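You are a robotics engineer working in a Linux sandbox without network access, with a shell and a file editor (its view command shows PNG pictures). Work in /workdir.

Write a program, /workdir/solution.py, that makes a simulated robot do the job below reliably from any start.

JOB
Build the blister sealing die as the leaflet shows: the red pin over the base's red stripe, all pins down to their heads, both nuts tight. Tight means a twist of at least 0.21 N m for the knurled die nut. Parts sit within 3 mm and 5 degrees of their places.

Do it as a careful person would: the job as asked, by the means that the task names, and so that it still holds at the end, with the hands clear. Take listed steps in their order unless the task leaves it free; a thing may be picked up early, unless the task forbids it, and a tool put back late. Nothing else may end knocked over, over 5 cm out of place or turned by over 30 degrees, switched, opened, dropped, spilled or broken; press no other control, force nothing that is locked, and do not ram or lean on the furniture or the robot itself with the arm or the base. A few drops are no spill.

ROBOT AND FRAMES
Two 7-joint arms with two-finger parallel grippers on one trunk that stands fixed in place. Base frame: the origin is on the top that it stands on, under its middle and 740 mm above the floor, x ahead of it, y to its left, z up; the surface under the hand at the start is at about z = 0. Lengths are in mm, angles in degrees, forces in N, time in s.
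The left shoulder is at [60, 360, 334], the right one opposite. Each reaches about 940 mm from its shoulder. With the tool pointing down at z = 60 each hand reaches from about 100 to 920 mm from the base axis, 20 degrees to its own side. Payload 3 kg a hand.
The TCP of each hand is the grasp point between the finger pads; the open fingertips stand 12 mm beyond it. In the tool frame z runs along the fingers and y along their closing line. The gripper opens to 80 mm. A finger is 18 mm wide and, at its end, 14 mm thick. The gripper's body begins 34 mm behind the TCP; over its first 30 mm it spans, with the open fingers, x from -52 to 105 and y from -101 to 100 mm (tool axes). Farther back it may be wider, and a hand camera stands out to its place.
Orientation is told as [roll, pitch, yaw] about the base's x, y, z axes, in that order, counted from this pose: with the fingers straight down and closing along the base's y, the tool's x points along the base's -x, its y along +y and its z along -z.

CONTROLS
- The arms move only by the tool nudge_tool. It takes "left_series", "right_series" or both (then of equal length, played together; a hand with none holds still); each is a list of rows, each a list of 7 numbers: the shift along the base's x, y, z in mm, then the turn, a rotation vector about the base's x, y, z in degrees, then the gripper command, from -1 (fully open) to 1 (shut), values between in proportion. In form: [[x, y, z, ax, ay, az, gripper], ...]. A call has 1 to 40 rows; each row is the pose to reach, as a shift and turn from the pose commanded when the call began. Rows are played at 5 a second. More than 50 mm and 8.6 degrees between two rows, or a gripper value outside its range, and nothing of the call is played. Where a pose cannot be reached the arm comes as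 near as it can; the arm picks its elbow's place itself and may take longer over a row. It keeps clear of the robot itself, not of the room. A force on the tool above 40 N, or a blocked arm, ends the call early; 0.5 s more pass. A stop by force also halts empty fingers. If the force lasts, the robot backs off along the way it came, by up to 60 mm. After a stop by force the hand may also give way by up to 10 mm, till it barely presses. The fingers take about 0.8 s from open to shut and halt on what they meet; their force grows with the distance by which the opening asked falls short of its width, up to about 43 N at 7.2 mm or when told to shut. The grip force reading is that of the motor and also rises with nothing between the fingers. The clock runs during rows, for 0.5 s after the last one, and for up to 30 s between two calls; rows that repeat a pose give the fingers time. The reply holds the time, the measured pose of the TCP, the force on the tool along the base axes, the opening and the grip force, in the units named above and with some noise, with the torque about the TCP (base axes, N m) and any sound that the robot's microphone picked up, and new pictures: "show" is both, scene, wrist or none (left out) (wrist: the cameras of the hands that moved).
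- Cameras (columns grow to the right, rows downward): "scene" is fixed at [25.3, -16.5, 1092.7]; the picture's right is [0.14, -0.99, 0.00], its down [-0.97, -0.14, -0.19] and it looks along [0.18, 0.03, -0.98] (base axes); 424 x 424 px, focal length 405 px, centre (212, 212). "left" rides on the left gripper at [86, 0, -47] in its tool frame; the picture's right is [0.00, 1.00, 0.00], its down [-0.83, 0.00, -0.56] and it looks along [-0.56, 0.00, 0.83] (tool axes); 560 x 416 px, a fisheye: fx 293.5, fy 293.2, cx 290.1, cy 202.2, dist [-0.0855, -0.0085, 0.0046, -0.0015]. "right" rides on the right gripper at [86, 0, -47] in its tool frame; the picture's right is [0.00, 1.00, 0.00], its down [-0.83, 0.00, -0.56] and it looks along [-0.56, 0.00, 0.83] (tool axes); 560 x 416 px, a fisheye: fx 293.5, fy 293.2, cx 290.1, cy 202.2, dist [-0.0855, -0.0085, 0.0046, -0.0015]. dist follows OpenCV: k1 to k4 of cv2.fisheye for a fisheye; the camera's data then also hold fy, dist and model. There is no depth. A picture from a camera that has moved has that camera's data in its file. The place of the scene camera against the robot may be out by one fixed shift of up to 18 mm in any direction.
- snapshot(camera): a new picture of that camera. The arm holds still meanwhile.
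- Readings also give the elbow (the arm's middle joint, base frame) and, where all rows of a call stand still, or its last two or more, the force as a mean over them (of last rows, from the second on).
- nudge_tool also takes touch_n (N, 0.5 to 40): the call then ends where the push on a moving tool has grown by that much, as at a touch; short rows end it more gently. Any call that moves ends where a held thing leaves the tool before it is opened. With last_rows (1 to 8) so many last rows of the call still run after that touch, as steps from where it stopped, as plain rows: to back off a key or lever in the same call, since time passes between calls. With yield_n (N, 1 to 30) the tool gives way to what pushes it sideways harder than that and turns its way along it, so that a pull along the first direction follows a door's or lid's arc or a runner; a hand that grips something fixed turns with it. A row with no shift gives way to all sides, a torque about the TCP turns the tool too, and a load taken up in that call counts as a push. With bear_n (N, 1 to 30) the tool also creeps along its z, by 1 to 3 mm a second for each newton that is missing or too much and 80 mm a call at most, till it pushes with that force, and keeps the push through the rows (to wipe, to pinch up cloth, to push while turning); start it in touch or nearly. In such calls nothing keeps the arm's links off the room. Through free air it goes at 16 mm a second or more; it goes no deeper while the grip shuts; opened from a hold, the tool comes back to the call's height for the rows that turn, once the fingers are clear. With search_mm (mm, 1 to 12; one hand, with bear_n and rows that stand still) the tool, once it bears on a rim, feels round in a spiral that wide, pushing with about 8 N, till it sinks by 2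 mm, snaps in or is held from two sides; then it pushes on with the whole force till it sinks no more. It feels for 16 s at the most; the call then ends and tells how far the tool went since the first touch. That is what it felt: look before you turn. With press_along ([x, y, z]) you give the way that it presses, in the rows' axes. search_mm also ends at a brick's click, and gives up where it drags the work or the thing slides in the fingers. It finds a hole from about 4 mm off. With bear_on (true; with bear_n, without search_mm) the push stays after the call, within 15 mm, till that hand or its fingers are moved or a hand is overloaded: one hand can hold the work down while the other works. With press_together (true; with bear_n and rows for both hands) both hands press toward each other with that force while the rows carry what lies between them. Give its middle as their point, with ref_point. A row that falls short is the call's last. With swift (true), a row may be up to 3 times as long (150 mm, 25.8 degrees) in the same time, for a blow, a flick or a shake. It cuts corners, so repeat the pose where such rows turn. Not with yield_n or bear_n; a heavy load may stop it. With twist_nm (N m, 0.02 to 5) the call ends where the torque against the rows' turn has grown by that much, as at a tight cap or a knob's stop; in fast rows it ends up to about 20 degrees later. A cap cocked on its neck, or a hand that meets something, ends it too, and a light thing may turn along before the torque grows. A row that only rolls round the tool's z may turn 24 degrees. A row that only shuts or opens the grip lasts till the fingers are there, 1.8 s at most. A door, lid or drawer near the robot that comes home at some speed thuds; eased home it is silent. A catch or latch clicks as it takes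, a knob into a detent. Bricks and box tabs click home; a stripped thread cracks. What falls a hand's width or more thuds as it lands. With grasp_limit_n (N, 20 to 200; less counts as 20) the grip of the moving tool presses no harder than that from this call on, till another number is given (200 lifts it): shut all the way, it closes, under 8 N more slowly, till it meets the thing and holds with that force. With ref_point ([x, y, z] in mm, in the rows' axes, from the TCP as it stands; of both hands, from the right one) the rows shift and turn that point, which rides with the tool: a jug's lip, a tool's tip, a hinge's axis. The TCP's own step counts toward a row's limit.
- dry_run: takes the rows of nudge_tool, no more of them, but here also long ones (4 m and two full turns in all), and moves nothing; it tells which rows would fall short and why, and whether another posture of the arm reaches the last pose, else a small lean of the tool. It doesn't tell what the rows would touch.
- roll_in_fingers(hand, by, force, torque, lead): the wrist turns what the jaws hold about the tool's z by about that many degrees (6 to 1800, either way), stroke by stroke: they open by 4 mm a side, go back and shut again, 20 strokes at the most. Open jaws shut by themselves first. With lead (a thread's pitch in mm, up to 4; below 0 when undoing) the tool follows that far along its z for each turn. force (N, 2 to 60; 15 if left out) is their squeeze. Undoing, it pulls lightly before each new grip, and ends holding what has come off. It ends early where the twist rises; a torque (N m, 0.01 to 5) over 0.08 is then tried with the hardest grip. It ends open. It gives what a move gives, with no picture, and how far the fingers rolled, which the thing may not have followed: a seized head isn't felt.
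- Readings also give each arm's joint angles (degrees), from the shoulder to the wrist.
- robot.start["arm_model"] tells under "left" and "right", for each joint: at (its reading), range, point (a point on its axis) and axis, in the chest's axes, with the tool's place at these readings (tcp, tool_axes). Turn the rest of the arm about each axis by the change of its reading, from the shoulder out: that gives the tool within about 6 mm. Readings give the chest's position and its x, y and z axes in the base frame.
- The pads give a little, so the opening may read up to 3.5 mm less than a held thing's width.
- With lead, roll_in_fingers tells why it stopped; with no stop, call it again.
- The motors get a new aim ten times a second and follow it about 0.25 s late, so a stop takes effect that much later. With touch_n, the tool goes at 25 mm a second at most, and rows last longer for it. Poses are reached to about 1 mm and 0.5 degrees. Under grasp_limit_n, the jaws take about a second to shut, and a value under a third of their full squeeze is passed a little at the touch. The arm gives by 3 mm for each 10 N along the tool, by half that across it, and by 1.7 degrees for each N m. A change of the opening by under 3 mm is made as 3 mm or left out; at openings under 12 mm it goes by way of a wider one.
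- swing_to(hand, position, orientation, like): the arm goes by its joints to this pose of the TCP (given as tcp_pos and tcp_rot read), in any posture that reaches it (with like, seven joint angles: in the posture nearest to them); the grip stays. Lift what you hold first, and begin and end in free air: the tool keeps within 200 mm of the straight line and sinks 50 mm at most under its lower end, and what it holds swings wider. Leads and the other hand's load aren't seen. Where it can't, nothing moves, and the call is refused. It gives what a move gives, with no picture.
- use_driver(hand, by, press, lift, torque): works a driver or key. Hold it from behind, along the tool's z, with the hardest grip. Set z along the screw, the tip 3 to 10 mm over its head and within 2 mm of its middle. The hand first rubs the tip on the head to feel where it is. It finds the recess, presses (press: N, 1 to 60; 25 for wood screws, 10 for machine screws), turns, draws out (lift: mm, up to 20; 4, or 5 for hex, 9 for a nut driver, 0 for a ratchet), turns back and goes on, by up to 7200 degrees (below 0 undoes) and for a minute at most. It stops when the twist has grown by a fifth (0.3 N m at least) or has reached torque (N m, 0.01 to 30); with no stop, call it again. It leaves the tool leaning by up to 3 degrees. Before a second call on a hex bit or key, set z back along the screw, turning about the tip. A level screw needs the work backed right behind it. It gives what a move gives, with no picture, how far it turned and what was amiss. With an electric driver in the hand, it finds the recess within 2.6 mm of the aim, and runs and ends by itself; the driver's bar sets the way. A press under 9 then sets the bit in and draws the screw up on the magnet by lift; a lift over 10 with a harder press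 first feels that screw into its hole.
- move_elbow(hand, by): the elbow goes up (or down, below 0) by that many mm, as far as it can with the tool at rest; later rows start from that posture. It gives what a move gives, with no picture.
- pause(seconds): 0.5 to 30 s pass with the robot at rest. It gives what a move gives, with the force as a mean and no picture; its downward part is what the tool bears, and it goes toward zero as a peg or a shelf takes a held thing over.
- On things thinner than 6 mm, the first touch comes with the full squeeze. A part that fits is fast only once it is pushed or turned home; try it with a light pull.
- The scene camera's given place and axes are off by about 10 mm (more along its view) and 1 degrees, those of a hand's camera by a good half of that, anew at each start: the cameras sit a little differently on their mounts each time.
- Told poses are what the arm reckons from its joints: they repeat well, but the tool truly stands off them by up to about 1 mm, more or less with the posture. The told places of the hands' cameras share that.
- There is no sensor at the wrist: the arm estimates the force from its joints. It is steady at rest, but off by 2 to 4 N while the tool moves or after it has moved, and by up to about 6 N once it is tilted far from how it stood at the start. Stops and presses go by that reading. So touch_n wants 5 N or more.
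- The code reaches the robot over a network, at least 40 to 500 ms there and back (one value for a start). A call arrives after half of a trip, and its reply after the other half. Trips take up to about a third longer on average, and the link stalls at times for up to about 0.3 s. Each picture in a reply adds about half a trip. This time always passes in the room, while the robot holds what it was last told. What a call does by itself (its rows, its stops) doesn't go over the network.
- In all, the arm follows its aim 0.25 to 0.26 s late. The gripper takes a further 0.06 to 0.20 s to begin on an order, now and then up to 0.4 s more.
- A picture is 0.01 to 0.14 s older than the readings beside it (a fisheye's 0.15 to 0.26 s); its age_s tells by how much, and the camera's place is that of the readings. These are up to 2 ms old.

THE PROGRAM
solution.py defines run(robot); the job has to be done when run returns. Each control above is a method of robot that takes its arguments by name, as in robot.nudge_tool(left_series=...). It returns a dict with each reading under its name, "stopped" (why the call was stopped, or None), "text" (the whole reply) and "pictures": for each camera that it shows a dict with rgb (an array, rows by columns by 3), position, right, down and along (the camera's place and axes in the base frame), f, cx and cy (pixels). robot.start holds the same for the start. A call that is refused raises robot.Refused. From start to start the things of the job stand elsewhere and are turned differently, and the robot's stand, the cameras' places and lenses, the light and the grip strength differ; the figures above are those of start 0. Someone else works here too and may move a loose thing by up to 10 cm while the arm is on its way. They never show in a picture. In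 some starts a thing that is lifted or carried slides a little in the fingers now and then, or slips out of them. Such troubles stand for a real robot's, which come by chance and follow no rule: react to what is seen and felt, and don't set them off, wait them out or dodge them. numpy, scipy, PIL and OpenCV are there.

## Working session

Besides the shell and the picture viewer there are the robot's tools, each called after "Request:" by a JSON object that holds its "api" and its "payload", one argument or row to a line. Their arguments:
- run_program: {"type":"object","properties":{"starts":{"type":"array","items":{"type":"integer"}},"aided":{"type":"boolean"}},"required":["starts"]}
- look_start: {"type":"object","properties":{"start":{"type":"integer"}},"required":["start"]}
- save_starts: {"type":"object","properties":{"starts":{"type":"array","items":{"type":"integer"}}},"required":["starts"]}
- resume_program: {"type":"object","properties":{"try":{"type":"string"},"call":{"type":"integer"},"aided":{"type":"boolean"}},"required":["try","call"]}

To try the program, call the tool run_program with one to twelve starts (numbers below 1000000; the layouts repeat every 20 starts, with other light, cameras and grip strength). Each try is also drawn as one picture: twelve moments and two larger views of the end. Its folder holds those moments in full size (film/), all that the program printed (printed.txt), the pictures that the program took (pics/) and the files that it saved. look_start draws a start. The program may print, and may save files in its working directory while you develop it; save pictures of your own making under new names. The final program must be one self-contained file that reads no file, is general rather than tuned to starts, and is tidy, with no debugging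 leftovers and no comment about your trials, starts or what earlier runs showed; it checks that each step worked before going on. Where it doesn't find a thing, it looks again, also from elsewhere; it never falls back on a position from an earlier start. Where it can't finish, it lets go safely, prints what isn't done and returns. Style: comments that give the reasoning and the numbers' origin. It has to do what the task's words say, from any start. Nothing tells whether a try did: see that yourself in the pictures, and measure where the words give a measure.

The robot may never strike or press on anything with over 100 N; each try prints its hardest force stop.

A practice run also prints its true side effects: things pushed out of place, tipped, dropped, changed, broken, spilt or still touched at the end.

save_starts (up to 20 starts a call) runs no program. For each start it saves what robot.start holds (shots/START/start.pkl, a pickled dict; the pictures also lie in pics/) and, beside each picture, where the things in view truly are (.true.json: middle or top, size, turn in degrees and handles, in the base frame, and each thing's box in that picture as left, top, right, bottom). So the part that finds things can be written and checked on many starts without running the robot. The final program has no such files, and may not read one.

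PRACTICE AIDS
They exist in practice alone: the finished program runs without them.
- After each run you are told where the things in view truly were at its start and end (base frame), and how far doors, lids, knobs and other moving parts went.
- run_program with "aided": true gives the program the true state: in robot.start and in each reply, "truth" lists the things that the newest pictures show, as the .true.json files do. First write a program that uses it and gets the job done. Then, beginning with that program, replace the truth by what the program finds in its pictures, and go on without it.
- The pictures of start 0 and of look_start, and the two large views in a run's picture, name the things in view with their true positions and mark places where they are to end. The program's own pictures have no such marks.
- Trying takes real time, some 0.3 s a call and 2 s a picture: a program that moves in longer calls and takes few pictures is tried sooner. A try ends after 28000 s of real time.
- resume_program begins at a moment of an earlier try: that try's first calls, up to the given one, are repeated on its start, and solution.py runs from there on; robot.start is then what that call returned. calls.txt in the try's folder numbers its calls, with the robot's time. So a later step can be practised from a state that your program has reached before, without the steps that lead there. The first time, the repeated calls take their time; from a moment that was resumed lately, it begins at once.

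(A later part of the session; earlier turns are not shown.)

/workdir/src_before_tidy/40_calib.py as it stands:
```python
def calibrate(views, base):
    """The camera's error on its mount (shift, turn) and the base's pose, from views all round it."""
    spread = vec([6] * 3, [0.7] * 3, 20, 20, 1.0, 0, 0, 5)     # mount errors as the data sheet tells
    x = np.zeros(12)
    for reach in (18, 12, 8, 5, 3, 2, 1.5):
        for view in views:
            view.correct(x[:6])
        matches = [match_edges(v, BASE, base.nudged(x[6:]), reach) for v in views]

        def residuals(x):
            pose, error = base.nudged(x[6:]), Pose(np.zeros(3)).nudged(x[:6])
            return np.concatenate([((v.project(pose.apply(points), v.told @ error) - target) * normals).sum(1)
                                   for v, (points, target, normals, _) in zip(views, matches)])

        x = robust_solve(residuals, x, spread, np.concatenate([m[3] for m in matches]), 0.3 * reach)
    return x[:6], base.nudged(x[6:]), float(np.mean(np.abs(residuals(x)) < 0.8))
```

```bash
cd /workdir && cat src/40_calib.py src/42_room.py src/44_find.py
```

```text
# ------------------------------------------------------------------ calibrating a hand's camera

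def calibrate(views, base):
    """From views all round the base: the camera's error on its mount, the base's pose, and the fit's quality."""
    spread = vec([6] * 3, [0.7] * 3, 20, 20, 1.0, 0, 0, 5)     # mount errors as the data sheet tells
    x = np.zeros(12)
    for reach in (18, 12, 8, 5, 3, 2, 1.5):
        for view in views:
            view.correct(x[:6])
        matches = [match_edges(v, BASE, base.nudged(x[6:]), reach) for v in views]

        def residuals(x):
            pose, error = base.nudged(x[6:]), Pose(np.zeros(3)).nudged(x[:6])
            return np.concatenate([((v.project(pose.apply(points), v.told @ error) - target) * normals).sum(1)
                                   for v, (points, target, normals, _) in zip(views, matches)])

        x = robust_solve(residuals, x, spread, np.concatenate([m[3] for m in matches]), 0.3 * reach)
    return x[:6], base.nudged(x[6:]), float(np.mean(np.abs(residuals(x)) < 0.8))


# ------------------------------------------------------------------ the room as a height map

class Thing:
    def __init__(self, kind, pose):
        self.kind, self.pose = kind, pose

    @property
    def middle(self):
        return self.pose.apply(self.kind.shape.middle)


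def grid_over(low, high, step):
    return np.meshgrid(np.arange(low[0], high[0], step), np.arange(low[1], high[1], step), indexing="ij")


def placed(points, poses):
    """The points of a rigid thing at each of these poses."""
    axes, origins = np.float32([pose.R.T for pose in poses]), np.float32([pose.p for pose in poses])
    return np.float32(points) @ axes + origins[:, None]


class Heights:
    """The top of these things over the table, in cells of 2 mm. Whatever is clear of it can rise straight up."""

    LOW, HIGH, STEP = vec(-100, -800), vec(900, 800), 2.0
    X, Y = grid_over(LOW, HIGH, STEP)

    def __init__(self, things, least=0.0):
        self.z = np.full(self.X.shape, least, np.float32)
        self._grown = {0: self.z}
        for thing in things:
            reach = length(thing.kind.shape.half) + 20
            (a, b), (c, d) = (self.cells(thing.pose.p + s * reach) for s in (-1, 1))
            part = np.s_[a:c + 1, b:d + 1]
            self.z[part] = np.maximum(self.z[part], thing.kind.shape.tops(thing.pose, self.X[part], self.Y[part]))

    def cells(self, points):
        cells = np.rint((points[..., :2] - np.float32(self.LOW)) / self.STEP).astype(np.int32)
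        return tuple(np.clip(cells[..., k], 0, self.z.shape[k] - 1) for k in (0, 1))

    def under(self, points, margin=0):
        """The greatest height within the margin round each point."""
        if margin not in self._grown:
            size = 2 * int(margin / self.STEP) + 1
            self._grown[margin] = cv2.dilate(self.z, cv2.getStructuringElement(cv2.MORPH_ELLIPSE, (size, size)))
        return self._grown[margin][self.cells(points)]

    def gaps(self, clouds, margin=0):
        """How far each cloud of points may sink before it touches; below zero, how far it must rise."""
        return (clouds[..., 2] - self.under(clouds, margin)).min(-1)

    def shows(self, eye, points):
        """Which of the points can be seen from the eye."""
        shown = np.ones(points.shape[:-1], bool)
        for share in np.linspace(0.2, 0.9, 14) ** 2:
            way = points + share * (eye - points)
            shown &= way[..., 2] > self.under(way) - 2
        return shown


# ------------------------------------------------------------------ finding things in pictures

WORK_LOW, WORK_HIGH = (-30, -750), (720, 700)       # where the arms can work
ROBOT_FRONT = 250       # the arms' feet and shoulders, seen against the table, stay behind this x


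def vantage(view, points):
    """How good the view is for these points: the nearer and the steeper, the better."""
    sight = view.camera.p - points
    distance = np.linalg.norm(sight, axis=-1)
    return (sight[..., 2] / distance) ** 2 * 300 / distance


def best_views(views, point, count):
    seeing = [view for view in views if view.sees(view.project(point[None]))[0]] or views
    return sorted(seeing, key=lambda view: -vantage(view, point))[:count]


class Plan:
    """The level plane at height z, pieced together from pictures: each place mostly from its best view.
    A draped plan is lifted over known things, to where a small part would lie on them."""

    STEP = 4.0

    def __init__(self, views, z, heights, draped=False):
        x, y = grid_over(WORK_LOW, WORK_HIGH, self.STEP)
        self.views, self.points = views, np.dstack([x, y, z + 0 * x])
        if draped:
            self.points[..., 2] = np.clip(heights.under(self.points) + 8, z, 70)
        self.pixels = [np.float32(view.project(self.points)) for view in views]
        weights = np.float32([view.sees(pixels) * heights.shows(view.camera.p, self.points)
                              * vantage(view, self.points) ** 4 for view, pixels in zip(views, self.pixels)])
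        self.weights = weights / (weights.sum(0) + 1e-7)

    def cell(self, point):
        cell = np.rint((point[:2] - WORK_LOW) / self.STEP).astype(int)
        return tuple(np.clip(cell, 0, np.subtract(self.points.shape[:2], 1)))

    def of(self, measure):
        return np.float32(sum(weight * sample(measure(view), pixels)
                              for view, pixels, weight in zip(self.views, self.pixels, self.weights)))


def rough_slabs(views, kind, z, heights, half, yaws):
    """For each yaw, the best place for a rectangle of the kind's colour with another colour round it:
    (score, pose), best first."""
    step, rim = Plan.STEP, 14.0
    plan = Plan(views, z, heights)
    like = plan.of(lambda view: view.likeness(kind))
    if kind is PAPER:       # the robot is white as well
        like *= plan.points[..., 0] > ROBOT_FRONT
    reach = step * np.ceil(length(half + rim) / step)
    x, y = grid_over((-reach, -reach), (reach + 1, reach + 1), step)
    found = []
    for yaw in yaws:
        local = Pose(np.zeros(3), turn(UP, yaw)).local(np.dstack([x, y, 0 * x]))[..., :2]
        outside = (np.abs(local) - half).max(-1)
        inner, ring = outside < 0, (outside > 0) & (outside < rim)
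        if kind is PAPER:       # the strip at its foot goes on toward the back
            ring &= local[..., 1] < 0
        score = cv2.filter2D(like, -1, np.float32(inner / inner.sum() - ring / ring.sum()),
                             borderType=cv2.BORDER_CONSTANT)
        cell = np.unravel_index(score.argmax(), score.shape)
        found.append((float(score[cell]), Pose(plan.points[cell], turn(UP, yaw))))
    return sorted(found, key=lambda entry: -entry[0])


WIDE_REACHES = (12, 8, 5, 3, 2, 1.5)        # pixels within which an edge is sought, round by round


def find_leaflet(views, known):
    """The leaflet, which faces the robot: its pose or None. Its white foot and the known poses give guesses,
    its edges decide."""
    half = vec(Tent.HALF, 30)
    feet = [pose @ Pose([0, -half[1], 0]) for _, pose in
            rough_slabs(views, PAPER, 0, Heights([]), half, range(-135, -44, 3))[:8]]
    fits = [refine(views, LEAFLET, foot, (15, 15, 0, 0, 0, 4), (20, 15) + WIDE_REACHES) for foot in feet + known]
    pose, quality = max(fits, key=lambda fit: fit[1])
    return pose if quality > 0.48 else None     # about half of its outline must lie on edges


def both_ways(pose):
    return [pose, pose @ Pose(np.zeros(3), turn(UP, 180))]


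def find_slab(views, kind, z, heights, least_quality=0.25):
    """A flat thing whose top is at z: its pose or None. In full view its edges fit with 0.55 or more."""
    score, pose = rough_slabs(views, kind, z, heights, kind.shape.half, range(-180, 0, 3))[0]
    fits = [refine(best_views(views, pose.p, 3), kind.shape, way, (10, 10, 0, 0, 0, 3), WIDE_REACHES)
            for way in both_ways(pose)]
    pose, quality = max(fits, key=lambda fit: fit[1])
    return pose if score > 0.4 and quality > least_quality else None


def find_base(views, heights):
    """The die's base, with its x toward the red stripe: its pose or None."""
    def redness(pose):
        stripe = pose.apply([[STRIPE_X, y, 0] for y in range(-40, 41, 10)])
        return sum(sample(view.likeness(RED_PIN), view.project(stripe)).sum() for view in views)

    pose = find_slab(views, BLUE_BASE, BASE_TOP, heights)
    return pose and max(both_ways(pose), key=redness)


def find_plate(views, kind, heights):
    """A plate on its stand, or wherever and however tilted it has come to lie: its pose or None."""
    _, rough = best_of(rough_slabs(views, kind, z - kind.band[0], heights, PLATE.half, range(-180, 0, 3))[0]
                       for z in (STAND_TOP, 50))        # 50 is the height of the cavity plate's top in the die
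    views = best_views(views, rough.p, 4)
    score, pose = fit_plate(views, kind, rough)
    if score < 0.7:     # less than a level plate in full view scores, so it may be tilted
        x, y, z = np.meshgrid(*2 * [np.arange(-30, 31, 6)], np.arange(5, 70, 12) - rough.p[2])
        shifts, guesses = np.column_stack([x.ravel(), y.ravel(), z.ravel()]), []
        for angles in itertools.product(range(-40, 41, 10), range(-24, 25, 8), (-6, 0, 6)):
            tilted = rough @ Pose(np.zeros(3), Rotation.from_euler("xyz", angles, degrees=True).as_matrix())
            scores = sum(face_score(view, kind, tilted, shifts) for view in views)
            guesses.append((scores.max(), tilted.shifted(shifts[scores.argmax()])))
        guesses.sort(key=lambda guess: -guess[0])
        score, pose = best_of([(score, pose)] + [fit_plate(views, kind, guess) for _, guess in guesses[:6]])
    return pose if score > 0.35 else None


def near_any(thing, others):
    reach = thing.kind.shape.half[1] + 12
    return any(other.kind is thing.kind and length((other.middle - thing.middle)[:2]) < reach for other in others)


def project_shifted(view, places, shifts):
    """The places' pixels for each of these small shifts."""
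    start = view.project(places)
    slopes = np.array([view.project(places + step) - start for step in np.eye(3)])
    return np.float32(start) + np.tensordot(np.float32(shifts), np.float32(slopes), 1)


def colour_share(view, kind, places, shifts):
    """For each shift of the places, how much of the kind's colour the picture has there."""
    pixels = project_shifted(view, places, shifts)
    seen = view.sees(pixels)
    return (sample(view.likeness(kind), pixels) * seen).sum(1) / np.maximum(seen.sum(1), 1)


def face_score(view, kind, pose, shifts):
    """For each shift of a plate, how well its colour fills its face and ends at its rims."""
    inside, outside = (np.vstack([rectangle(*np.add(PLATE_HALF, off), step=25)[0],
                                  rectangle(*np.subtract(WINDOW_HALF, off), step=25)[0]]) for off in (-6, 8))
    return colour_share(view, kind, pose.apply(inside), shifts) - colour_share(view, kind, pose.apply(outside), shifts)


def outline_score(view, kind, pose, shifts):
    """For each shift of the pose, how well outline and colour fit the picture (0 to 1)."""
    points, _, normals = outline_in(view, kind.shape, pose)
    if len(points) < 20:
        return np.zeros(len(shifts))
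    doubled = np.column_stack([normals[:, 0] ** 2 - normals[:, 1] ** 2, 2 * normals[:, 0] * normals[:, 1]])
    edges = sample(view.edges, project_shifted(view, pose.apply(points), shifts))
    edge = edges.reshape(len(shifts), -1) @ np.float32(doubled).ravel() / len(points)
    return np.maximum(edge, 0) * (0.2 + 0.8 * colour_share(view, kind, pose.apply(kind.shape.skin), shifts))


def agreed_score(views, kind, pose, shifts=np.zeros((1, 3))):
    """The mean of the two best views' scores: two must agree, while a third may have the part hidden."""
    return np.sort([outline_score(view, kind, pose, shifts) for view in views], 0)[-2:].mean(0)


def scored_fit(views, kind, pose, spread, **options):
    pose, quality = refine(views, kind.shape, pose, spread, **options)
    return float(np.sqrt(agreed_score(views, kind, pose)[0] * quality)), pose


def best_of(scored):
    return max(scored, key=lambda entry: entry[0])


def climb(views, kind, pose, pivots, lifts):
    """The best fitting pose that small turns about these axes and small shifts lead to from this one."""
    steps, best = (-3, -1.5, 0, 1.5, 3), 0.0
    shifts = np.array(list(itertools.product(steps, steps, lifts)))
    for _ in range(5):
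        middle = pose.apply(kind.shape.middle)
        options = [pose] + [Pose(middle, turn(pivot, degrees)) @ pose.shifted(-middle)
                            for pivot in pivots for degrees in (-8, 8)]
        scores = np.array([agreed_score(views, kind, option, shifts) for option in options])
        if scores.max() < best + 0.01:
            break
        option, shift = np.unravel_index(scores.argmax(), scores.shape)
        best, pose = scores.max(), options[option].shifted(shifts[shift])
    return pose


def fit_turned(views, kind, floor, centre, radius, step):
    """The part of this kind near the centre, in whatever posture it rests: (score, pose)."""
    around = floor.under(centre + np.vstack([0 * UP, 10 * circle(8), 22 * circle(8)]))
    # It rests on what is there, on the lowest floor round about or, since the die is hollow, on the base.
    levels = [around[0], around.min(), BASE_TOP if around.max() > 45 else around[0]]
    levels = {round(level / 3): level for level in levels}.values()
    x, y = grid_over((-radius, -radius), (radius + 0.1, radius + 0.1), step)
    shifts = np.column_stack([x.ravel(), y.ravel(), 0 * x.ravel()])

    def rough(axes, count):
        found = []
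        for axis, level in itertools.product(axes, levels):
            pose = kind.shape.resting(axis).shifted(vec(centre[:2], level))
            scores = agreed_score(views, kind, pose, shifts)
            found.append((scores.max(), pose.shifted(shifts[scores.argmax()])))
        return [pose for _, pose in sorted(found, key=lambda entry: -entry[0])[:count]]

    def fitted(pose, odds, spread):
        score, pose = scored_fit(views, kind, pose, spread)
        return odds * score, pose

    # The freer a fit is, the better it looks by chance; so the odds go down from standing to lying to leaning.
    fits = [fitted(pose, 1, (3, 3, 0.7, 0, 0, 0)) for pose in rough([UP], 2)]
    if best_of(fits)[0] < 0.7:
        lying = rough(circle(16)[:8] if kind.shape is SPACER else [*circle(16), -UP], 3)
        fits += [fitted(climb(views, kind, pose, [UP], [0]), 0.95, (3, 3, 0.7, 0, 0, 8)) for pose in lying]
        if 0.2 < best_of(fits)[0] < 0.6:
            odds = 0.85 if np.ptp(around) > 3 else 0.7       # with or without an edge to lean on
            for pose in lying[:1] + rough([*(circle(10) + UP), *(circle(10) - 0.6 * UP)], 2):
                pose = climb(views, kind, pose, [UP, np.cross(UP, pose.axis + 1e-6)], (-3, 0, 3))
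                fits.append(fitted(pose, odds, (3, 3, 2, 12, 12, 12)))
    return best_of(fits)


def fit_plate(views, kind, guess):
    """The plate near this pose, either way round: (score, pose)."""
    return best_of(scored_fit(views, kind, way, (8, 8, 5, 3, 3, 3), reaches=WIDE_REACHES) for way in both_ways(guess))


def fit_held(view, kind, held):
    """The part's pose in the fingers, where it can only have slid along the pads and turned between them."""
    axes, expected = view.tool.R, view.tool @ held
    if kind.shape is PLATE and expected.local(view.camera.p)[2] < 12:       # seen edge-on, it tells nothing
        return held
    x, y, z = np.meshgrid(np.arange(-12, 12.1), np.arange(-1.5, 1.6, 0.75), np.arange(-12, 12.1))
    slides = np.column_stack([x.ravel(), y.ravel(), z.ravel()])      # across the pads, by the tool's own error
    small = slides[np.abs(slides).max(1) < 2] @ axes.T
    pose = expected.shifted(small[outline_score(view, kind, expected, small).argmax()])
    still = scored_fit([view], kind, pose, (1, 0.4, 1, 0.3, 1.5, 0.3), axes=axes)
    rough = []
    for swing in np.arange(-10, 10.1) * (1.5 if kind.shape is PLATE else 3):
        pose = view.tool @ Pose(np.zeros(3), turn([0, 1, 0], swing)) @ held
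        # One view tells depth poorly, so of poses that look alike the least slide is taken.
        scores = outline_score(view, kind, pose, slides @ axes.T) / (1 + (slides ** 2).sum(1) / 300 + (swing / 35) ** 2)
        rough.append((scores.max(), pose.shifted(axes @ slides[scores.argmax()])))
    slid = scored_fit([view], kind, best_of(rough)[1], (3, 0.4, 3, 0.3, 4, 0.3), axes=axes)
    if slid[0] > max(1.15 * still[0], 0.4):
        return view.tool.inverse() @ slid[1]
    # Without a slide, the picture and the reckoning from the grasp are about equally good.
    return between(held, view.tool.inverse() @ still[1], 0.5) if still[0] > 0.4 else held


def fit_seated(views, kind, seat, depth):
    """The part on its stud or in its hole, at the seat or up to depth above it: (score, pose)."""
    x, y, z = np.meshgrid(*2 * [np.arange(-1.6, 1.7, 0.8)], np.arange(-1, depth + 0.1))     # the fits have play
    shifts = np.column_stack([x.ravel(), y.ravel(), z.ravel()])
    scores = agreed_score(views, kind, seat, shifts) * np.where(shifts[:, 2] > 1, 0.85, 1)
    pose = seat.shifted(shifts[scores.argmax()])
    if kind.shape is PLATE:
        return scored_fit(views, kind, pose, (2, 2, 4, 2, 2, 1), reaches=WIDE_REACHES)
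    return scored_fit(views, kind, pose, (0.5, 0.5, 1.5, 1, 1, 0))


def find_turned(plan, kind, floor, searched, wanted):
    """Where parts of the kind may be, within the plan's searched cells: (score, thing), best first.
    The search ends early once as many as are wanted have been seen clearly."""
    def promise(view):      # a round spot of the kind's colour and size
        like, radius = view.likeness(kind), kind.shape.radius * view.focal[0] / view.camera.p[2]
        spot, around = (cv2.GaussianBlur(like, (0, 0), size * radius) for size in (0.6, 2.7))
        return view.roundness * (spot - 0.6 * around)

    level = plan.of(promise) * searched
    peaks = np.argwhere((level == ndimage.maximum_filter(level, 7)) & (level > 0.004))
    kept = []
    for i, j in sorted(peaks, key=lambda p: -level[tuple(p)])[:20]:
        centre = plan.points[i, j]
        seeing = [v for v in plan.views if floor.shows(v.camera.p, vec(centre[:2], floor.under(centre) + 20))]
        views = best_views(seeing or plan.views, centre, 3)
        score, pose = fit_turned(views, kind, floor, centre, 18, 2.0)
        thing = Thing(kind, pose)
        # One view tells no depth; and the corners of rack and clamps look like a part sunk into them.
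        if len(views) < 2 or thing.middle[2] < floor.under(thing.middle) < 45:
            score *= 0.7
        if score > 0.22 and searched[plan.cell(thing.middle)]:
            ranked, kept = sorted(kept + [(score, thing)], key=lambda entry: -entry[0]), []
            for entry in ranked:
                if not near_any(entry[1], [other for _, other in kept]):
                    kept.append(entry)
        if sum(score > 0.6 for score, _ in kept) >= wanted:
            break
    return kept
```

```bash
cd /workdir && cat src/50_hand.py
```

```text
# ------------------------------------------------------------------ one arm

def finger_points(opening, margin=0.0):
    """Both fingers in the tool frame: 18 by 14 mm at the pads, bent outward toward the palm."""
    layers = []
    for z in np.linspace(TIP, -34, 10):
        half, outer = np.interp(z, [-34, -8], [11, 9]) + margin, np.interp(z, [-24, -6], [28, 14]) + margin
        rim = rectangle(half + 2, outer / 2, (0, outer / 2), 5.0)[0].clip((-half, 0, 0), (half, outer, 0))
        layers.append(shell((-half, 0, z), (half, outer, z), 4.0) if z == TIP else rim + z * UP)
    one = np.vstack(layers) + [0, opening / 2, 0]
    return np.vstack([one, one * [1, -1, 1]])


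# The rest of the hand: within the data sheet's bounds, its pieces as the other hand's camera shows them.
CAMERA_PLACE = vec(86, 0, -47)
HEAD = np.vstack([shell((-22, -101, -104), (22, 101, -34), 10),                                   # palm
                  shell((-52, -16, -83), (-28, 16, -46), 10),                                     # connector box
                  Pose([95, 0, -66], turn([0, 1, 0], 45)).apply(shell([-12] * 3, [12] * 3, 8)),   # camera
                  shell((30, -13, -80), (80, 13, -72), 10)]                                       # its bracket
                 + [circle(28) * 46 - back * UP for back in range(120, 301, 30)])                 # the last link
# That link bulges on one side, which depends on the posture; so it counts as bulging all round.
BODY = np.vstack([HEAD] + [circle(52) * r - back * UP for r, back in ((66, 115), (88, 115), (88, 150))])
WRIST_BACK = 207.0      # from the TCP to the sixth joint's level, by the arm model
HOVER, OVERVIEW = 45.0, 115.0       # the heights over a grasp from which the part is looked at
# The scene camera's pole and the arms' feet: the place, and the radius that the robot keeps its hands out of.
COLUMNS = [((0, 0), 34), ((60, 360), 100), ((60, -360), 100)]


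def on_columns(points, margin=0):
    return np.any([np.hypot(points[..., 0] - x, points[..., 1] - y) < radius + margin for (x, y), radius in COLUMNS], 0)


def crowded(poses):
    """At which of these poses the hand would meet the robot itself."""
    return on_columns(placed(HEAD[::3], poses)).any(1)


class Trouble(Exception):
    """A step went wrong in a way that a fresh look, first of all at this place, and another try may mend."""

    def __init__(self, text, place=None):
        super().__init__(text)
        self.place = place


class Stuck(Trouble):
    """A part can't be got at where it lies."""


def between(a, b, share):
    return a.nudged(share * vec(b.p - a.p, turn_between(a.R, b.R)))


def apart(a, b):
    """Distance and angle between two poses."""
    return length(b.p - a.p), float(np.degrees(np.arccos(np.clip((np.sum(a.R * b.R) - 1) / 2, -1, 1))))


def within(a, b, shift, degrees):
    return bool(np.all(np.less(apart(a, b), (shift, degrees))))


def subdivide(start, waypoints, step, step_degrees):
    poses = []
    for a, b in zip([start] + list(waypoints), waypoints):
        count = int(np.ceil(max(*np.divide(apart(a, b), (step, step_degrees)), 1)))
        poses += [between(a, b, (k + 1) / count) for k in range(count)]
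    return poses


def thinned(poses, count):
    return [poses[k] for k in np.unique(np.linspace(0, len(poses) - 1, count).round().astype(int))]


def turned_about(pose, point, degrees):
    """The pose turned about the upright line through the point."""
    return Pose(point, turn(UP, degrees)) @ pose.shifted(-point)


class Hand:
    MID_TWIST = -45.0       # the middle of the last joint's range of -209 to 119 degrees

    def __init__(self, robot, side):
        self.robot, self.side = robot, side
        self.sign = 1 if side == "left" else -1
        self.shoulder = vec(robot.start["arm_model"][side]["point"][1]) + robot.start["chest position"]
        self.note(robot.start)
        self.aim, self.grip = self.pose, -1.0
        self.mount_error = np.zeros(6)
        self.base = None        # the die's base as this arm reckons it, which cancels most of the arm's own error
        self.load = None        # the thing in the fingers
        self.held = None        # its pose in the tool frame
        self.shunned = []       # (pose, cost): tool poses that were out of reach or led to trouble

    # ---- commands

    def note(self, reply):
        roll, pitch, yaw = reply[self.side + "_tcp_rot"]
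        self.pose = Pose(reply[self.side + "_tcp_pos"], tool(yaw, pitch, roll))
        self.opening = reply[self.side + "_grip_width"]
        self.joints = reply[self.side + "_joint angles"]
        self.stopped = reply.get("stopped") or ""

    def rows(self, poses):
        series, last = [], np.zeros(3)
        for pose in poses:
            short = turn_between(self.aim.R, pose.R)
            last = min(short, short - 360 * unit(short), key=lambda way: length(way - last))   # on past half a turn
            series.append(vec(pose.p - self.aim.p, last, self.grip).tolist())
        return {self.side + "_series": series}

    def send(self, poses, **options):
        """One call of rows. The hand counts as there within a few times its accuracy of 1 mm and 0.5 degrees."""
        self.note(self.robot.nudge_tool(**self.rows(poses), show="none", **options))
        there = not self.stopped and "bear_n" not in options and within(self.pose, poses[-1], 4, 2.5)
        self.aim = poses[-1] if there else self.pose
        self.check_load()
        return there

    def play(self, poses, **options):
        """Play these rows; True if the tool got to the last one."""
        for first in range(0, len(poses), 20):      # 20 rows turn by less than 180 degrees
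            part = poses[first:first + 20]
            there = self.send(part, **options)
            if not (there or options or self.stopped) and within(self.pose, part[-1], 45, 8):
                there = self.send(part[-1:] * 3)        # gives a lagging elbow time to come round
            if not there:
                return False
        return True

    def check_load(self):
        if self.load and self.opening < self.load.kind.span(self.held) - 5:
            name, self.load = self.load.kind.name, None
            raise Trouble(f"the {name} slipped out of the fingers", self.pose.p)

    def move(self, *waypoints, step=45, step_degrees=8, **options):
        """Go through these poses, in rows that stay under the limit of 50 mm and 8.6 degrees."""
        return self.play(subdivide(self.aim, waypoints, step, step_degrees), **options)

    def go(self, *waypoints, **options):
        if not self.move(*waypoints, **options):
            self.shunned.append((waypoints[-1], 3))
            raise Trouble(f"the {self.side} arm was held up: {self.stopped or 'out of reach'}")

    def feel(self, shift, force, step):
        """Shift the tool so, unless the force comes first; gives how much of the way is left."""
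        start, way = self.aim, unit(shift)
        self.move(start.shifted(shift), step=step, touch_n=force)
        gone = (self.pose.p - start.p) @ way
        if "row's line" in self.stopped:
            self.aim = start.shifted(gone * way)
        return length(shift) - gone

    def feel_to(self, z, force, step):
        """Straight up or down to this height, unless the force comes first; gives the height reached."""
        self.feel((z - self.aim.p[2]) * UP, force, step)
        return self.pose.p[2]

    def prepare(self, width):
        """Have the jaws go to this opening during the next move."""
        self.grip = float(np.clip(1 - width / 40, -1, 1))

    def set_opening(self, width, squeeze=200):
        self.prepare(width)
        self.play([self.aim], grasp_limit_n=squeeze)

    def roll(self, **options):
        self.note(self.robot.roll_in_fingers(hand=self.side, **options))
        self.aim = self.pose
        self.prepare(self.opening)

    def retire(self, goal, heights):
        """Go to this high pose, and there bring the elbow back over the line from shoulder to hand,
        from where the arm has the most ways open."""
        try:
            self.travel(goal, heights)
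        except Trouble:     # where the rows can't get there, the swing still can, from above all things
            self.go(Pose(vec(self.aim.p[:2], goal.p[2]), self.aim.R))
        heading = -self.sign * self.polar(goal)[0]
        with contextlib.suppress(self.robot.Refused):
            self.note(self.robot.swing_to(hand=self.side, position=goal.p.tolist(), orientation=[0, 0, 0],
                                          like=[heading, -30, 0, 135, 0, 75, heading]))
            self.aim = self.pose

    def look(self):
        self.note(self.robot.pause(seconds=0.5))    # a picture is up to 0.26 s old; the arm must be still by then
        picture = self.robot.snapshot(camera=self.side)["pictures"][self.side]
        return View(picture, self.pose, self.opening, self.mount_error)

    def reach(self, *legs):
        """How many of these legs the arm can follow to their ends; its elbow may lag a little on the way."""
        legs = [[*thinned(leg, 9), leg[-1]] for leg in legs]
        text = self.robot.dry_run(**self.rows(sum(legs, [])))["text"]
        short = [int(row) for row in re.findall(r"\d+", " ".join(re.findall(r"fall short: row ([\d, ]+)", text)))]
        ends = np.cumsum([len(leg) for leg in legs])
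        for count, (leg, end) in enumerate(zip(legs, ends)):
            if end in short or sum(end - len(leg) < row < end for row in short) > 2:
                return count
        return len(legs)

    # ---- reach and ways

    def polar(self, pose, twist_near=MID_TWIST):
        """Bearing and radius of the wrist from the shoulder; twist (about the last joint's angle), pitch, roll."""
        off, axes = pose.p - WRIST_BACK * pose.axis - self.shoulder, pose.R @ TOOL_DOWN
        twist = self.sign * (bearing(axes[:, 0]) - bearing(off))
        return vec(bearing(off), np.hypot(*off[:2]), twist_near + (twist - twist_near + 180) % 360 - 180,
                   -np.degrees(np.arcsin(axes[2, 0].clip(-1, 1))), bearing(axes[2, :0:-1]))

    def strain(self, pose):
        """A cost that grows toward the limits of reach and is infinite beyond. With the tool about upright, the
        elbow's range keeps the wrist 295 to 788 mm from the shoulder; the last joint is left 19 degrees to spare."""
        heading, radius, twist, _, _ = self.polar(pose)
        outward = -pose.axis @ turn(UP, heading)[:, 0]      # a wrist that leans outward runs out of joint 6
        if not (295 < radius < 788 and -190 < twist < 100):
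            return np.inf
        cost = ((twist - self.MID_TWIST) / 130) ** 4 + ((radius - 540) / 250) ** 8 + (max(outward, 0) / 0.35) ** 2
        for other, weight in self.shunned:
            shift, degrees = apart(pose, other)
            cost += weight * np.exp(-(np.hypot(*(pose.p - other.p)[:2]) / 25) ** 2 - (degrees / 14) ** 2)
        return cost

    def forearm(self, poses):
        """The underside of wrist and forearm at these poses; the forearm rises by 20 degrees or more."""
        wrists = np.array([pose.p - WRIST_BACK * pose.axis for pose in poses])
        inward = unit((self.shoulder - wrists) * [1, 1, 0])
        clouds = [wrists + run * inward + side * np.cross(UP, inward) + (0.35 * max(run - 88, 0) - 70) * UP
                  for run in range(30, 340, 30) for side in (-60, -30, 0, 30, 60)]
        return np.stack(clouds, 1)

    def route(self, start, goal, heights, cargo=()):
        """Poses that swing round the shoulder, within reach, from over start to over goal, 25 mm over all."""
        a, b = self.polar(start, self.joints[6] if start is self.aim else self.MID_TWIST), self.polar(goal)
        poses = []
        for share in np.linspace(0, 1, 2 + int(np.max(np.abs(b - a) / [2.5, 30, 4.5, 5, 5]))):
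            heading, radius, twist, pitch, roll = a + share * (b - a)
            axes = tool(heading + self.sign * twist, pitch, roll)
            place = self.shoulder + radius * turn(UP, heading)[:, 0] + WRIST_BACK * axes[:, 2]
            poses.append(Pose(vec(place[:2], start.p[2] + share * (goal.p[2] - start.p[2])), axes))
        bulk = np.vstack([BODY, finger_points(80), finger_points(0), *cargo])
        gaps = np.minimum(heights.gaps(placed(bulk, poses), 20), heights.gaps(self.forearm(poses), 20))
        needed = np.array([pose.p[2] for pose in poses]) + np.maximum(25 - gaps, 0)
        levels = np.minimum(np.maximum.accumulate(needed), np.maximum.accumulate(needed[::-1])[::-1])
        return [pose.raised(level - pose.p[2]) for pose, level in zip(poses, levels)]

    def clear_of(self, heights, pose):
        return self.route(pose, pose, heights)[-1]

    def overview(self, grasp, heights):
        """The pose for a first look at a grasp; drawn in, since a raised arm reaches less far past the other."""
        heading, radius = self.polar(grasp)[:2]
        inward = np.clip(600 - radius, -70, 0) * turn(UP, heading)[:, 0]
        return self.clear_of(heights, grasp.shifted(OVERVIEW * UP + inward))

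    def travel(self, goal, heights):
        way = self.route(self.aim, goal, heights, self.held.apply(self.load.kind.shape.bulk) if self.load else ())
        # The way up and the way down are calls of their own, so that no corner is cut.
        if way[0].p[2] > self.aim.p[2] + 3:
            self.go(way[0], step=30)
        if way[-1].p[2] > goal.p[2] + 3:
            self.go(*way[1:])
            self.go(goal, step=30)
        else:
            self.go(*way[1:-1], goal)
```

```bash
cd /workdir && cat src/60_plan.py
```

```text
# ------------------------------------------------------------------ choosing grasps

class Seat:
    """Where a part may go: its poses there, how far it sinks along the stud or hole that guides it, and
    how far short of the end it is let go: by fall as a rule, by slack at the most."""

    def __init__(self, kind, poses, depth=0.0, fall=0.0, slack=0.0, on_base=True):
        self.kind, self.local, self.on_base = kind, poses, on_base
        self.depth, self.fall, self.slack = depth, fall, slack
        self.threaded = on_base and kind is DIE_NUT
        self.cost = 0.0         # of a resting place: that of going on from it
        self.leeway = 0.0       # and the tilt from which the part still settles there

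    def poses(self, hand):
        return [hand.base @ pose for pose in self.local] if self.on_base else self.local

    def home(self, hand):
        """The part's pose in the finished die."""
        return self.poses(hand)[0].raised(STACK - THREAD_START if self.threaded else 0)


def spun(place):
    return [Pose(place, turn(UP, spin)) for spin in range(0, 360, 15)]


# Heights over the base's top. The studs rise 54 mm; spacer 28, cavity plate 10 and gasket 5 make a stack of 43.
STUD_HEIGHT, STACK = 54.0, 43.0
THREAD_START = 51.0         # a nut drops 3 mm over the stud's plain end before the thread takes it
FIRST_STROKE = -150.0       # clockwise, to start a nut


def leaflet_seats():
    """The seats in the leaflet's order; those of one kind may be filled in any order. Parts are let go just short
    of the end, since a push on the loose plates rocks them."""
    return [*(Seat(DIE_SPACER, spun(vec(stud, 0)), STUD_HEIGHT, 2.5, 40) for stud in STUD_HOLES),
            Seat(CAVITY_PLATE, [Pose([0, 0, 38])], STUD_HEIGHT - 28, 2.5, 8),
            Seat(GASKET, [Pose([0, 0, STACK])], STUD_HEIGHT - 38, 2.5, 7),
            *(Seat(BRASS_PIN, spun(vec(hole, STACK - 18)), 18, 3.5, 8) for hole in BRASS_HOLES),
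            Seat(RED_PIN, spun(vec(RED_HOLE, STACK - 18)), 18, 3.5, 8),
            *(Seat(DIE_NUT, spun(vec(stud, THREAD_START)), STUD_HEIGHT - THREAD_START) for stud in STUD_HOLES)]


Grasp = namedtuple("Grasp", "cost hand pose span held")     # span before the jaws shut, held after it
Placing = namedtuple("Placing", "cost part short")      # the part's pose, and how far above it the hand must stop

PLAY = 6.0                  # between each open finger and the part


def holds(thing, makeshift):
    """Where the jaws may shut on the thing: (cost, closing line, ends of the gripped band, shift of the hand).

    Makeshift holds leave it to the shutting jaws to turn a lying part square, or to draw a plate toward them."""
    kind, pose = thing.kind, thing.pose
    band, across = np.outer(kind.band, UP), unit(np.cross(UP, pose.axis))
    if kind.shape is PLATE:     # off its middle, its weight tries to turn it in the fingers
        return [((x / 22) ** 2 + out / 6, pose.R[:, 1], vec(x, side * WEB_Y, 0) + band, side * out * pose.R[:, 1])
                for x in range(-45, 46, 15) for side in (-1, 1) for out in ((0, 14) if makeshift else [0])]
    if abs(pose.axis[2]) > 0.99:
        ways, shifts = [(0, closing, band) for closing in circle(24)[:12]], (0, -4, 4)
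    else:       # a slender part is the more readily turned
        lying, shifts = abs(pose.axis[2]) < 0.5, (0, -4, 4, -7, 7)
        skews = [0] if not (makeshift and lying) else range(-45, 46, 15) if kind.shape is PIN else (-20, 0, 20)
        ways = [(abs(skew / 15), turn(UP, skew) @ across, band) for skew in skews]
        ways += [(1 + abs(skew / 10), turn(UP, skew) @ pose.axis, np.outer((0, kind.shape.height), UP))
                 for skew in ((-20, 0, 20) if makeshift else [0]) if abs(pose.axis[2]) < 0.25]
    return [(cost + abs(shift) / 6, closing, ends, shift * unit(np.cross(UP, closing)))
            for cost, closing, ends in ways for shift in shifts]


def grasp_poses(thing, makeshift):
    """Tool poses that close on the thing, each as (cost, pose, the ends of the band that is gripped)."""
    kind, pose = thing.kind, thing.pose
    # A lying part is taken leaning by about 45 degrees and set down leaning the other way, which stands it up.
    leans = [0, *(sign * lean for lean in (10, 20, 30, 40, 45, 50) for sign in (-1, 1))]
    if kind.shape is PLATE:
        leans = range(-30, 31, 5)
    lift = (kind.hold - np.mean(kind.band)) * max(pose.axis[2], 0)
    for (cost, closing, ends, shift), sign in itertools.product(holds(thing, makeshift), (-1, 1)):
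        level, band = unit(sign * closing * [1, 1, 0]), pose.apply(ends)
        tipped = shortest_turn(level, sign * closing)
        for lean in leans:
            axes = tipped @ tool(bearing(level) - 90, lean)
            yield cost + (lean / 28) ** 2, Pose(band.mean(0) + lift * along_pads(axes) + shift, axes), band


def along_pads(axes):
    """The direction nearest to straight up in which open fingers slide past what is between them."""
    return unit(UP - axes[2, 1] * axes[:, 1])


def as_held(thing, grasp):
    """The thing's pose in the tool frame; a spacer has no top, so it counts from the end toward the hand."""
    pose = thing.pose
    if thing.kind is DIE_SPACER and pose.axis @ grasp.axis > 0:
        pose = pose @ Pose(SPACER.height * UP, turn([1, 0, 0], 180))
    return grasp.inverse() @ pose


def centred(kind, held):
    """The pose in the tool frame that shutting jaws give the part: square between the pads, in their middle."""
    spot = np.mean(kind.band) * UP
    if kind.shape is PLATE:
        spot[:2] = held.inverse().p[:2] * [1, 0] + [0, np.sign(held.inverse().p[1]) * WEB_Y]
        squared = shortest_turn(held.R[:, 1], held.R[:, 1] * [0, 1, 0]) @ held.R
    elif end_on(held):
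        spot, squared = kind.shape.middle, shortest_turn(held.axis, held.axis * [0, 1, 0]) @ held.R
    else:
        squared = shortest_turn(held.axis, held.axis * [1, 0, 1]) @ held.R
    return Pose(held.apply(spot) * [1, 0, 1] - squared @ spot, squared)


def grasps(hand, thing, others, makeshift):
    """The ways in which this hand can take the thing from among the others, a Grasp each."""
    options = [(cost + hand.strain(pose), pose, band) for cost, pose, band in grasp_poses(thing, makeshift)]
    options = [option for option in options if option[0] < 30]
    if not options:
        return []
    # The fingertips keep 1 mm over all things; but a plate on the bare table needs all its height.
    around, with_it = Heights(others, least=-1 if thing.kind.shape is PLATE else 0), Heights(others + [thing])
    poses = [pose for _, pose, _ in options]
    targets = np.array([band.mean(0) for *_, band in options])
    spans = [thing.kind.span(as_held(thing, pose)) + round(2 * abs(pose.local(target)[1]))
             for pose, target in zip(poses, targets)]
    shut_tips = box_corners((-8, -0.4, TIP), (8, 0.4, TIP))[::2]      # they must not catch what lies underneath
    jaws = {span: np.vstack([finger_points(span + 2 * PLAY, 1.5), shut_tips * [1, span, 1]]) for span in set(spans)}
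    fingers, body = placed([jaws[span] for span in spans], poses), placed(BODY, poses)
    # Where something is in the way, the grasp is taken that much higher up.
    rises = -np.minimum.reduce([around.gaps(fingers) - 1, with_it.gaps(body, 4) - 3,
                                around.gaps(hand.forearm(poses), 20) - 10]).clip(max=0)
    # A close shave costs extra, and so does a grasp whose target the camera can't see on the way.
    extras = 0.8 * (around.gaps(fingers, 4) + rises < -1e-3) + 0.4 * (around.gaps(body, 12) + rises < 0)
    extras += 1.5 * ~around.shows(placed(CAMERA_PLACE[None], poses)[:, 0] + HOVER * UP, targets)
    found = []
    for (cost, pose, band), span, rise, extra, barred in zip(options, spans, rises, extras, crowded(poses)):
        pose = pose.raised(rise)
        line = pose.local(np.linspace(*band, 25))
        reach = length(band[1] - band[0])
        covered = reach * np.mean((np.abs(line[:, 0]) < 8.5) & (line[:, 2] > -7) & (line[:, 2] < TIP - 0.5))
        if covered >= min(4, 0.6 * reach) and not barred:       # the length of band that is between the pads
            cost += extra + 3 * max(1 - covered / min(reach, 11), 0)
            found.append(Grasp(cost, hand, pose, span, centred(thing.kind, as_held(thing, pose))))
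    return found


def eased(part, held, seat):
    """The part's pose at a resting place, tipped within the leeway so that the hand leans by less."""
    down, shape = (part @ held.inverse()).axis, seat.kind.shape
    tip = np.clip(angle(down, -UP) - 25, 0, seat.leeway)
    if not tip:
        return part
    middle = part.apply(shape.middle)
    part = Pose(middle, turn(np.cross(down, -UP), tip)) @ part.shifted(-middle)
    return part.raised(-part.apply(shape.bulk)[:, 2].min())


def best_placing(hand, held, seat, around):
    """The easiest way to bring a part that is held so to the seat: a Placing, or None."""
    parts, back = [eased(part, held, seat) for part in seat.poses(hand)], held.inverse()
    tools = [part @ back for part in parts]
    leans = np.array([180 - pose.tilt for pose in tools])
    # Beyond 56 degrees the wrist comes down on the table; a nut's stroke would swing a leaning hand round.
    if leans.min() > (12 if seat.threaded else 56):
        return None
    costs, shorts = (leans / 40) ** 2, np.zeros(len(tools))
    for degrees in np.linspace(0, FIRST_STROKE, 6) if seat.threaded else [0]:
        poses = [turned_about(pose, part.p, degrees) for pose, part in zip(tools, parts)]
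        fingers, body = placed(finger_points(seat.kind.span(held) + 2 * PLAY), poses), placed(BODY, poses)
        shorts = np.maximum.reduce([shorts, -around.gaps(fingers), 3 - around.gaps(body, 4),
                                    10 - around.gaps(hand.forearm(poses), 20)])
        costs += [hand.strain(pose) / (3 if seat.threaded else 1) for pose in poses]
        costs += 0.4 * (around.gaps(body, 12) + shorts < 0)
    if seat.threaded:       # the stroke must not pass the end of the last joint
        costs[np.array([not -190 < hand.polar(pose)[2] + hand.sign * FIRST_STROKE < 100 for pose in tools])] = np.inf
    costs = np.where((shorts > seat.slack + 0.5) | (leans > 56) | crowded(tools), np.inf, costs + shorts / 6)
    best = int(costs.argmin())
    return Placing(costs[best], parts[best], shorts[best]) if np.isfinite(costs[best]) else None


class Placer:
    """Pairs grasps with placings among these things, and remembers the placings that it has worked out."""

    def __init__(self, things):
        self.around, self.known = Heights(things), {}

    def cost(self, grasp, seat):
        # Grasps that differ only by a turn about a round part's axis place it alike.
        axes = grasp.held.R if seat.kind.shape is PLATE else grasp.held.axis
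        key = grasp.hand, seat, *np.rint(grasp.held.p), *np.rint(20 * axes.ravel())
            placing = best_placing(grasp.hand, grasp.held, seat, self.around)
            self.known[key] = placing.cost if placing else np.inf
        return grasp.cost + self.known[key] + seat.cost

    def best_plan(self, options, seats):
        """The cheapest pair of a grasp and a placing: (grasp, seat, placing), or None."""
        best, least = None, np.inf
        for grasp, seat in sorted(itertools.product(options, seats), key=lambda pair: pair[0].cost + pair[1].cost):
            if grasp.cost + seat.cost >= least:
                break
            if self.cost(grasp, seat) < least:
                placing = best_placing(grasp.hand, grasp.held, seat, self.around)
                if placing:
                    best, least = (grasp, seat, placing), self.cost(grasp, seat)
        return best


RESTING_AXES = ([UP], circle(8), [-UP])     # upright, lying any way round, upside down


def resting_seats(kind, hands, around, axes):
    """Clear places that both arms reach, to put a turned part down with one of these axes and take it anew."""
    room = ndimage.distance_transform_edt(around.z < 1, Heights.STEP) * ((Heights.X > 140) & (Heights.X < 560))
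    for hand in hands:
        room *= np.abs(np.hypot(Heights.X - hand.shoulder[0], Heights.Y - hand.shoulder[1]) - 535) < 215
    seats = []
    for _ in range(5):
        cell = np.unravel_index(room.argmax(), room.shape)
        spot = vec(Heights.X[cell], Heights.Y[cell], 0)
        if room[cell] < 28:     # too little for the open fingers
            break
        room *= np.hypot(Heights.X - spot[0], Heights.Y - spot[1]) > 90
        for axis in axes:
            poses = [kind.shape.resting(axis).shifted(spot) @ spin for spin in spun(np.zeros(3))]
            # A part rights itself from 0.6 of its tipping angle; a pin stands only if it is set down truly.
            tipping = 0 if kind.shape is PIN else bearing((kind.shape.middle[2], kind.shape.r[0]))
            leeway = 0.6 * tipping if axis[2] else 12
            seats.append(Seat(kind, poses, slack=4 if leeway else 1, on_base=False))
            seats[-1].leeway = leeway
    return seats
```

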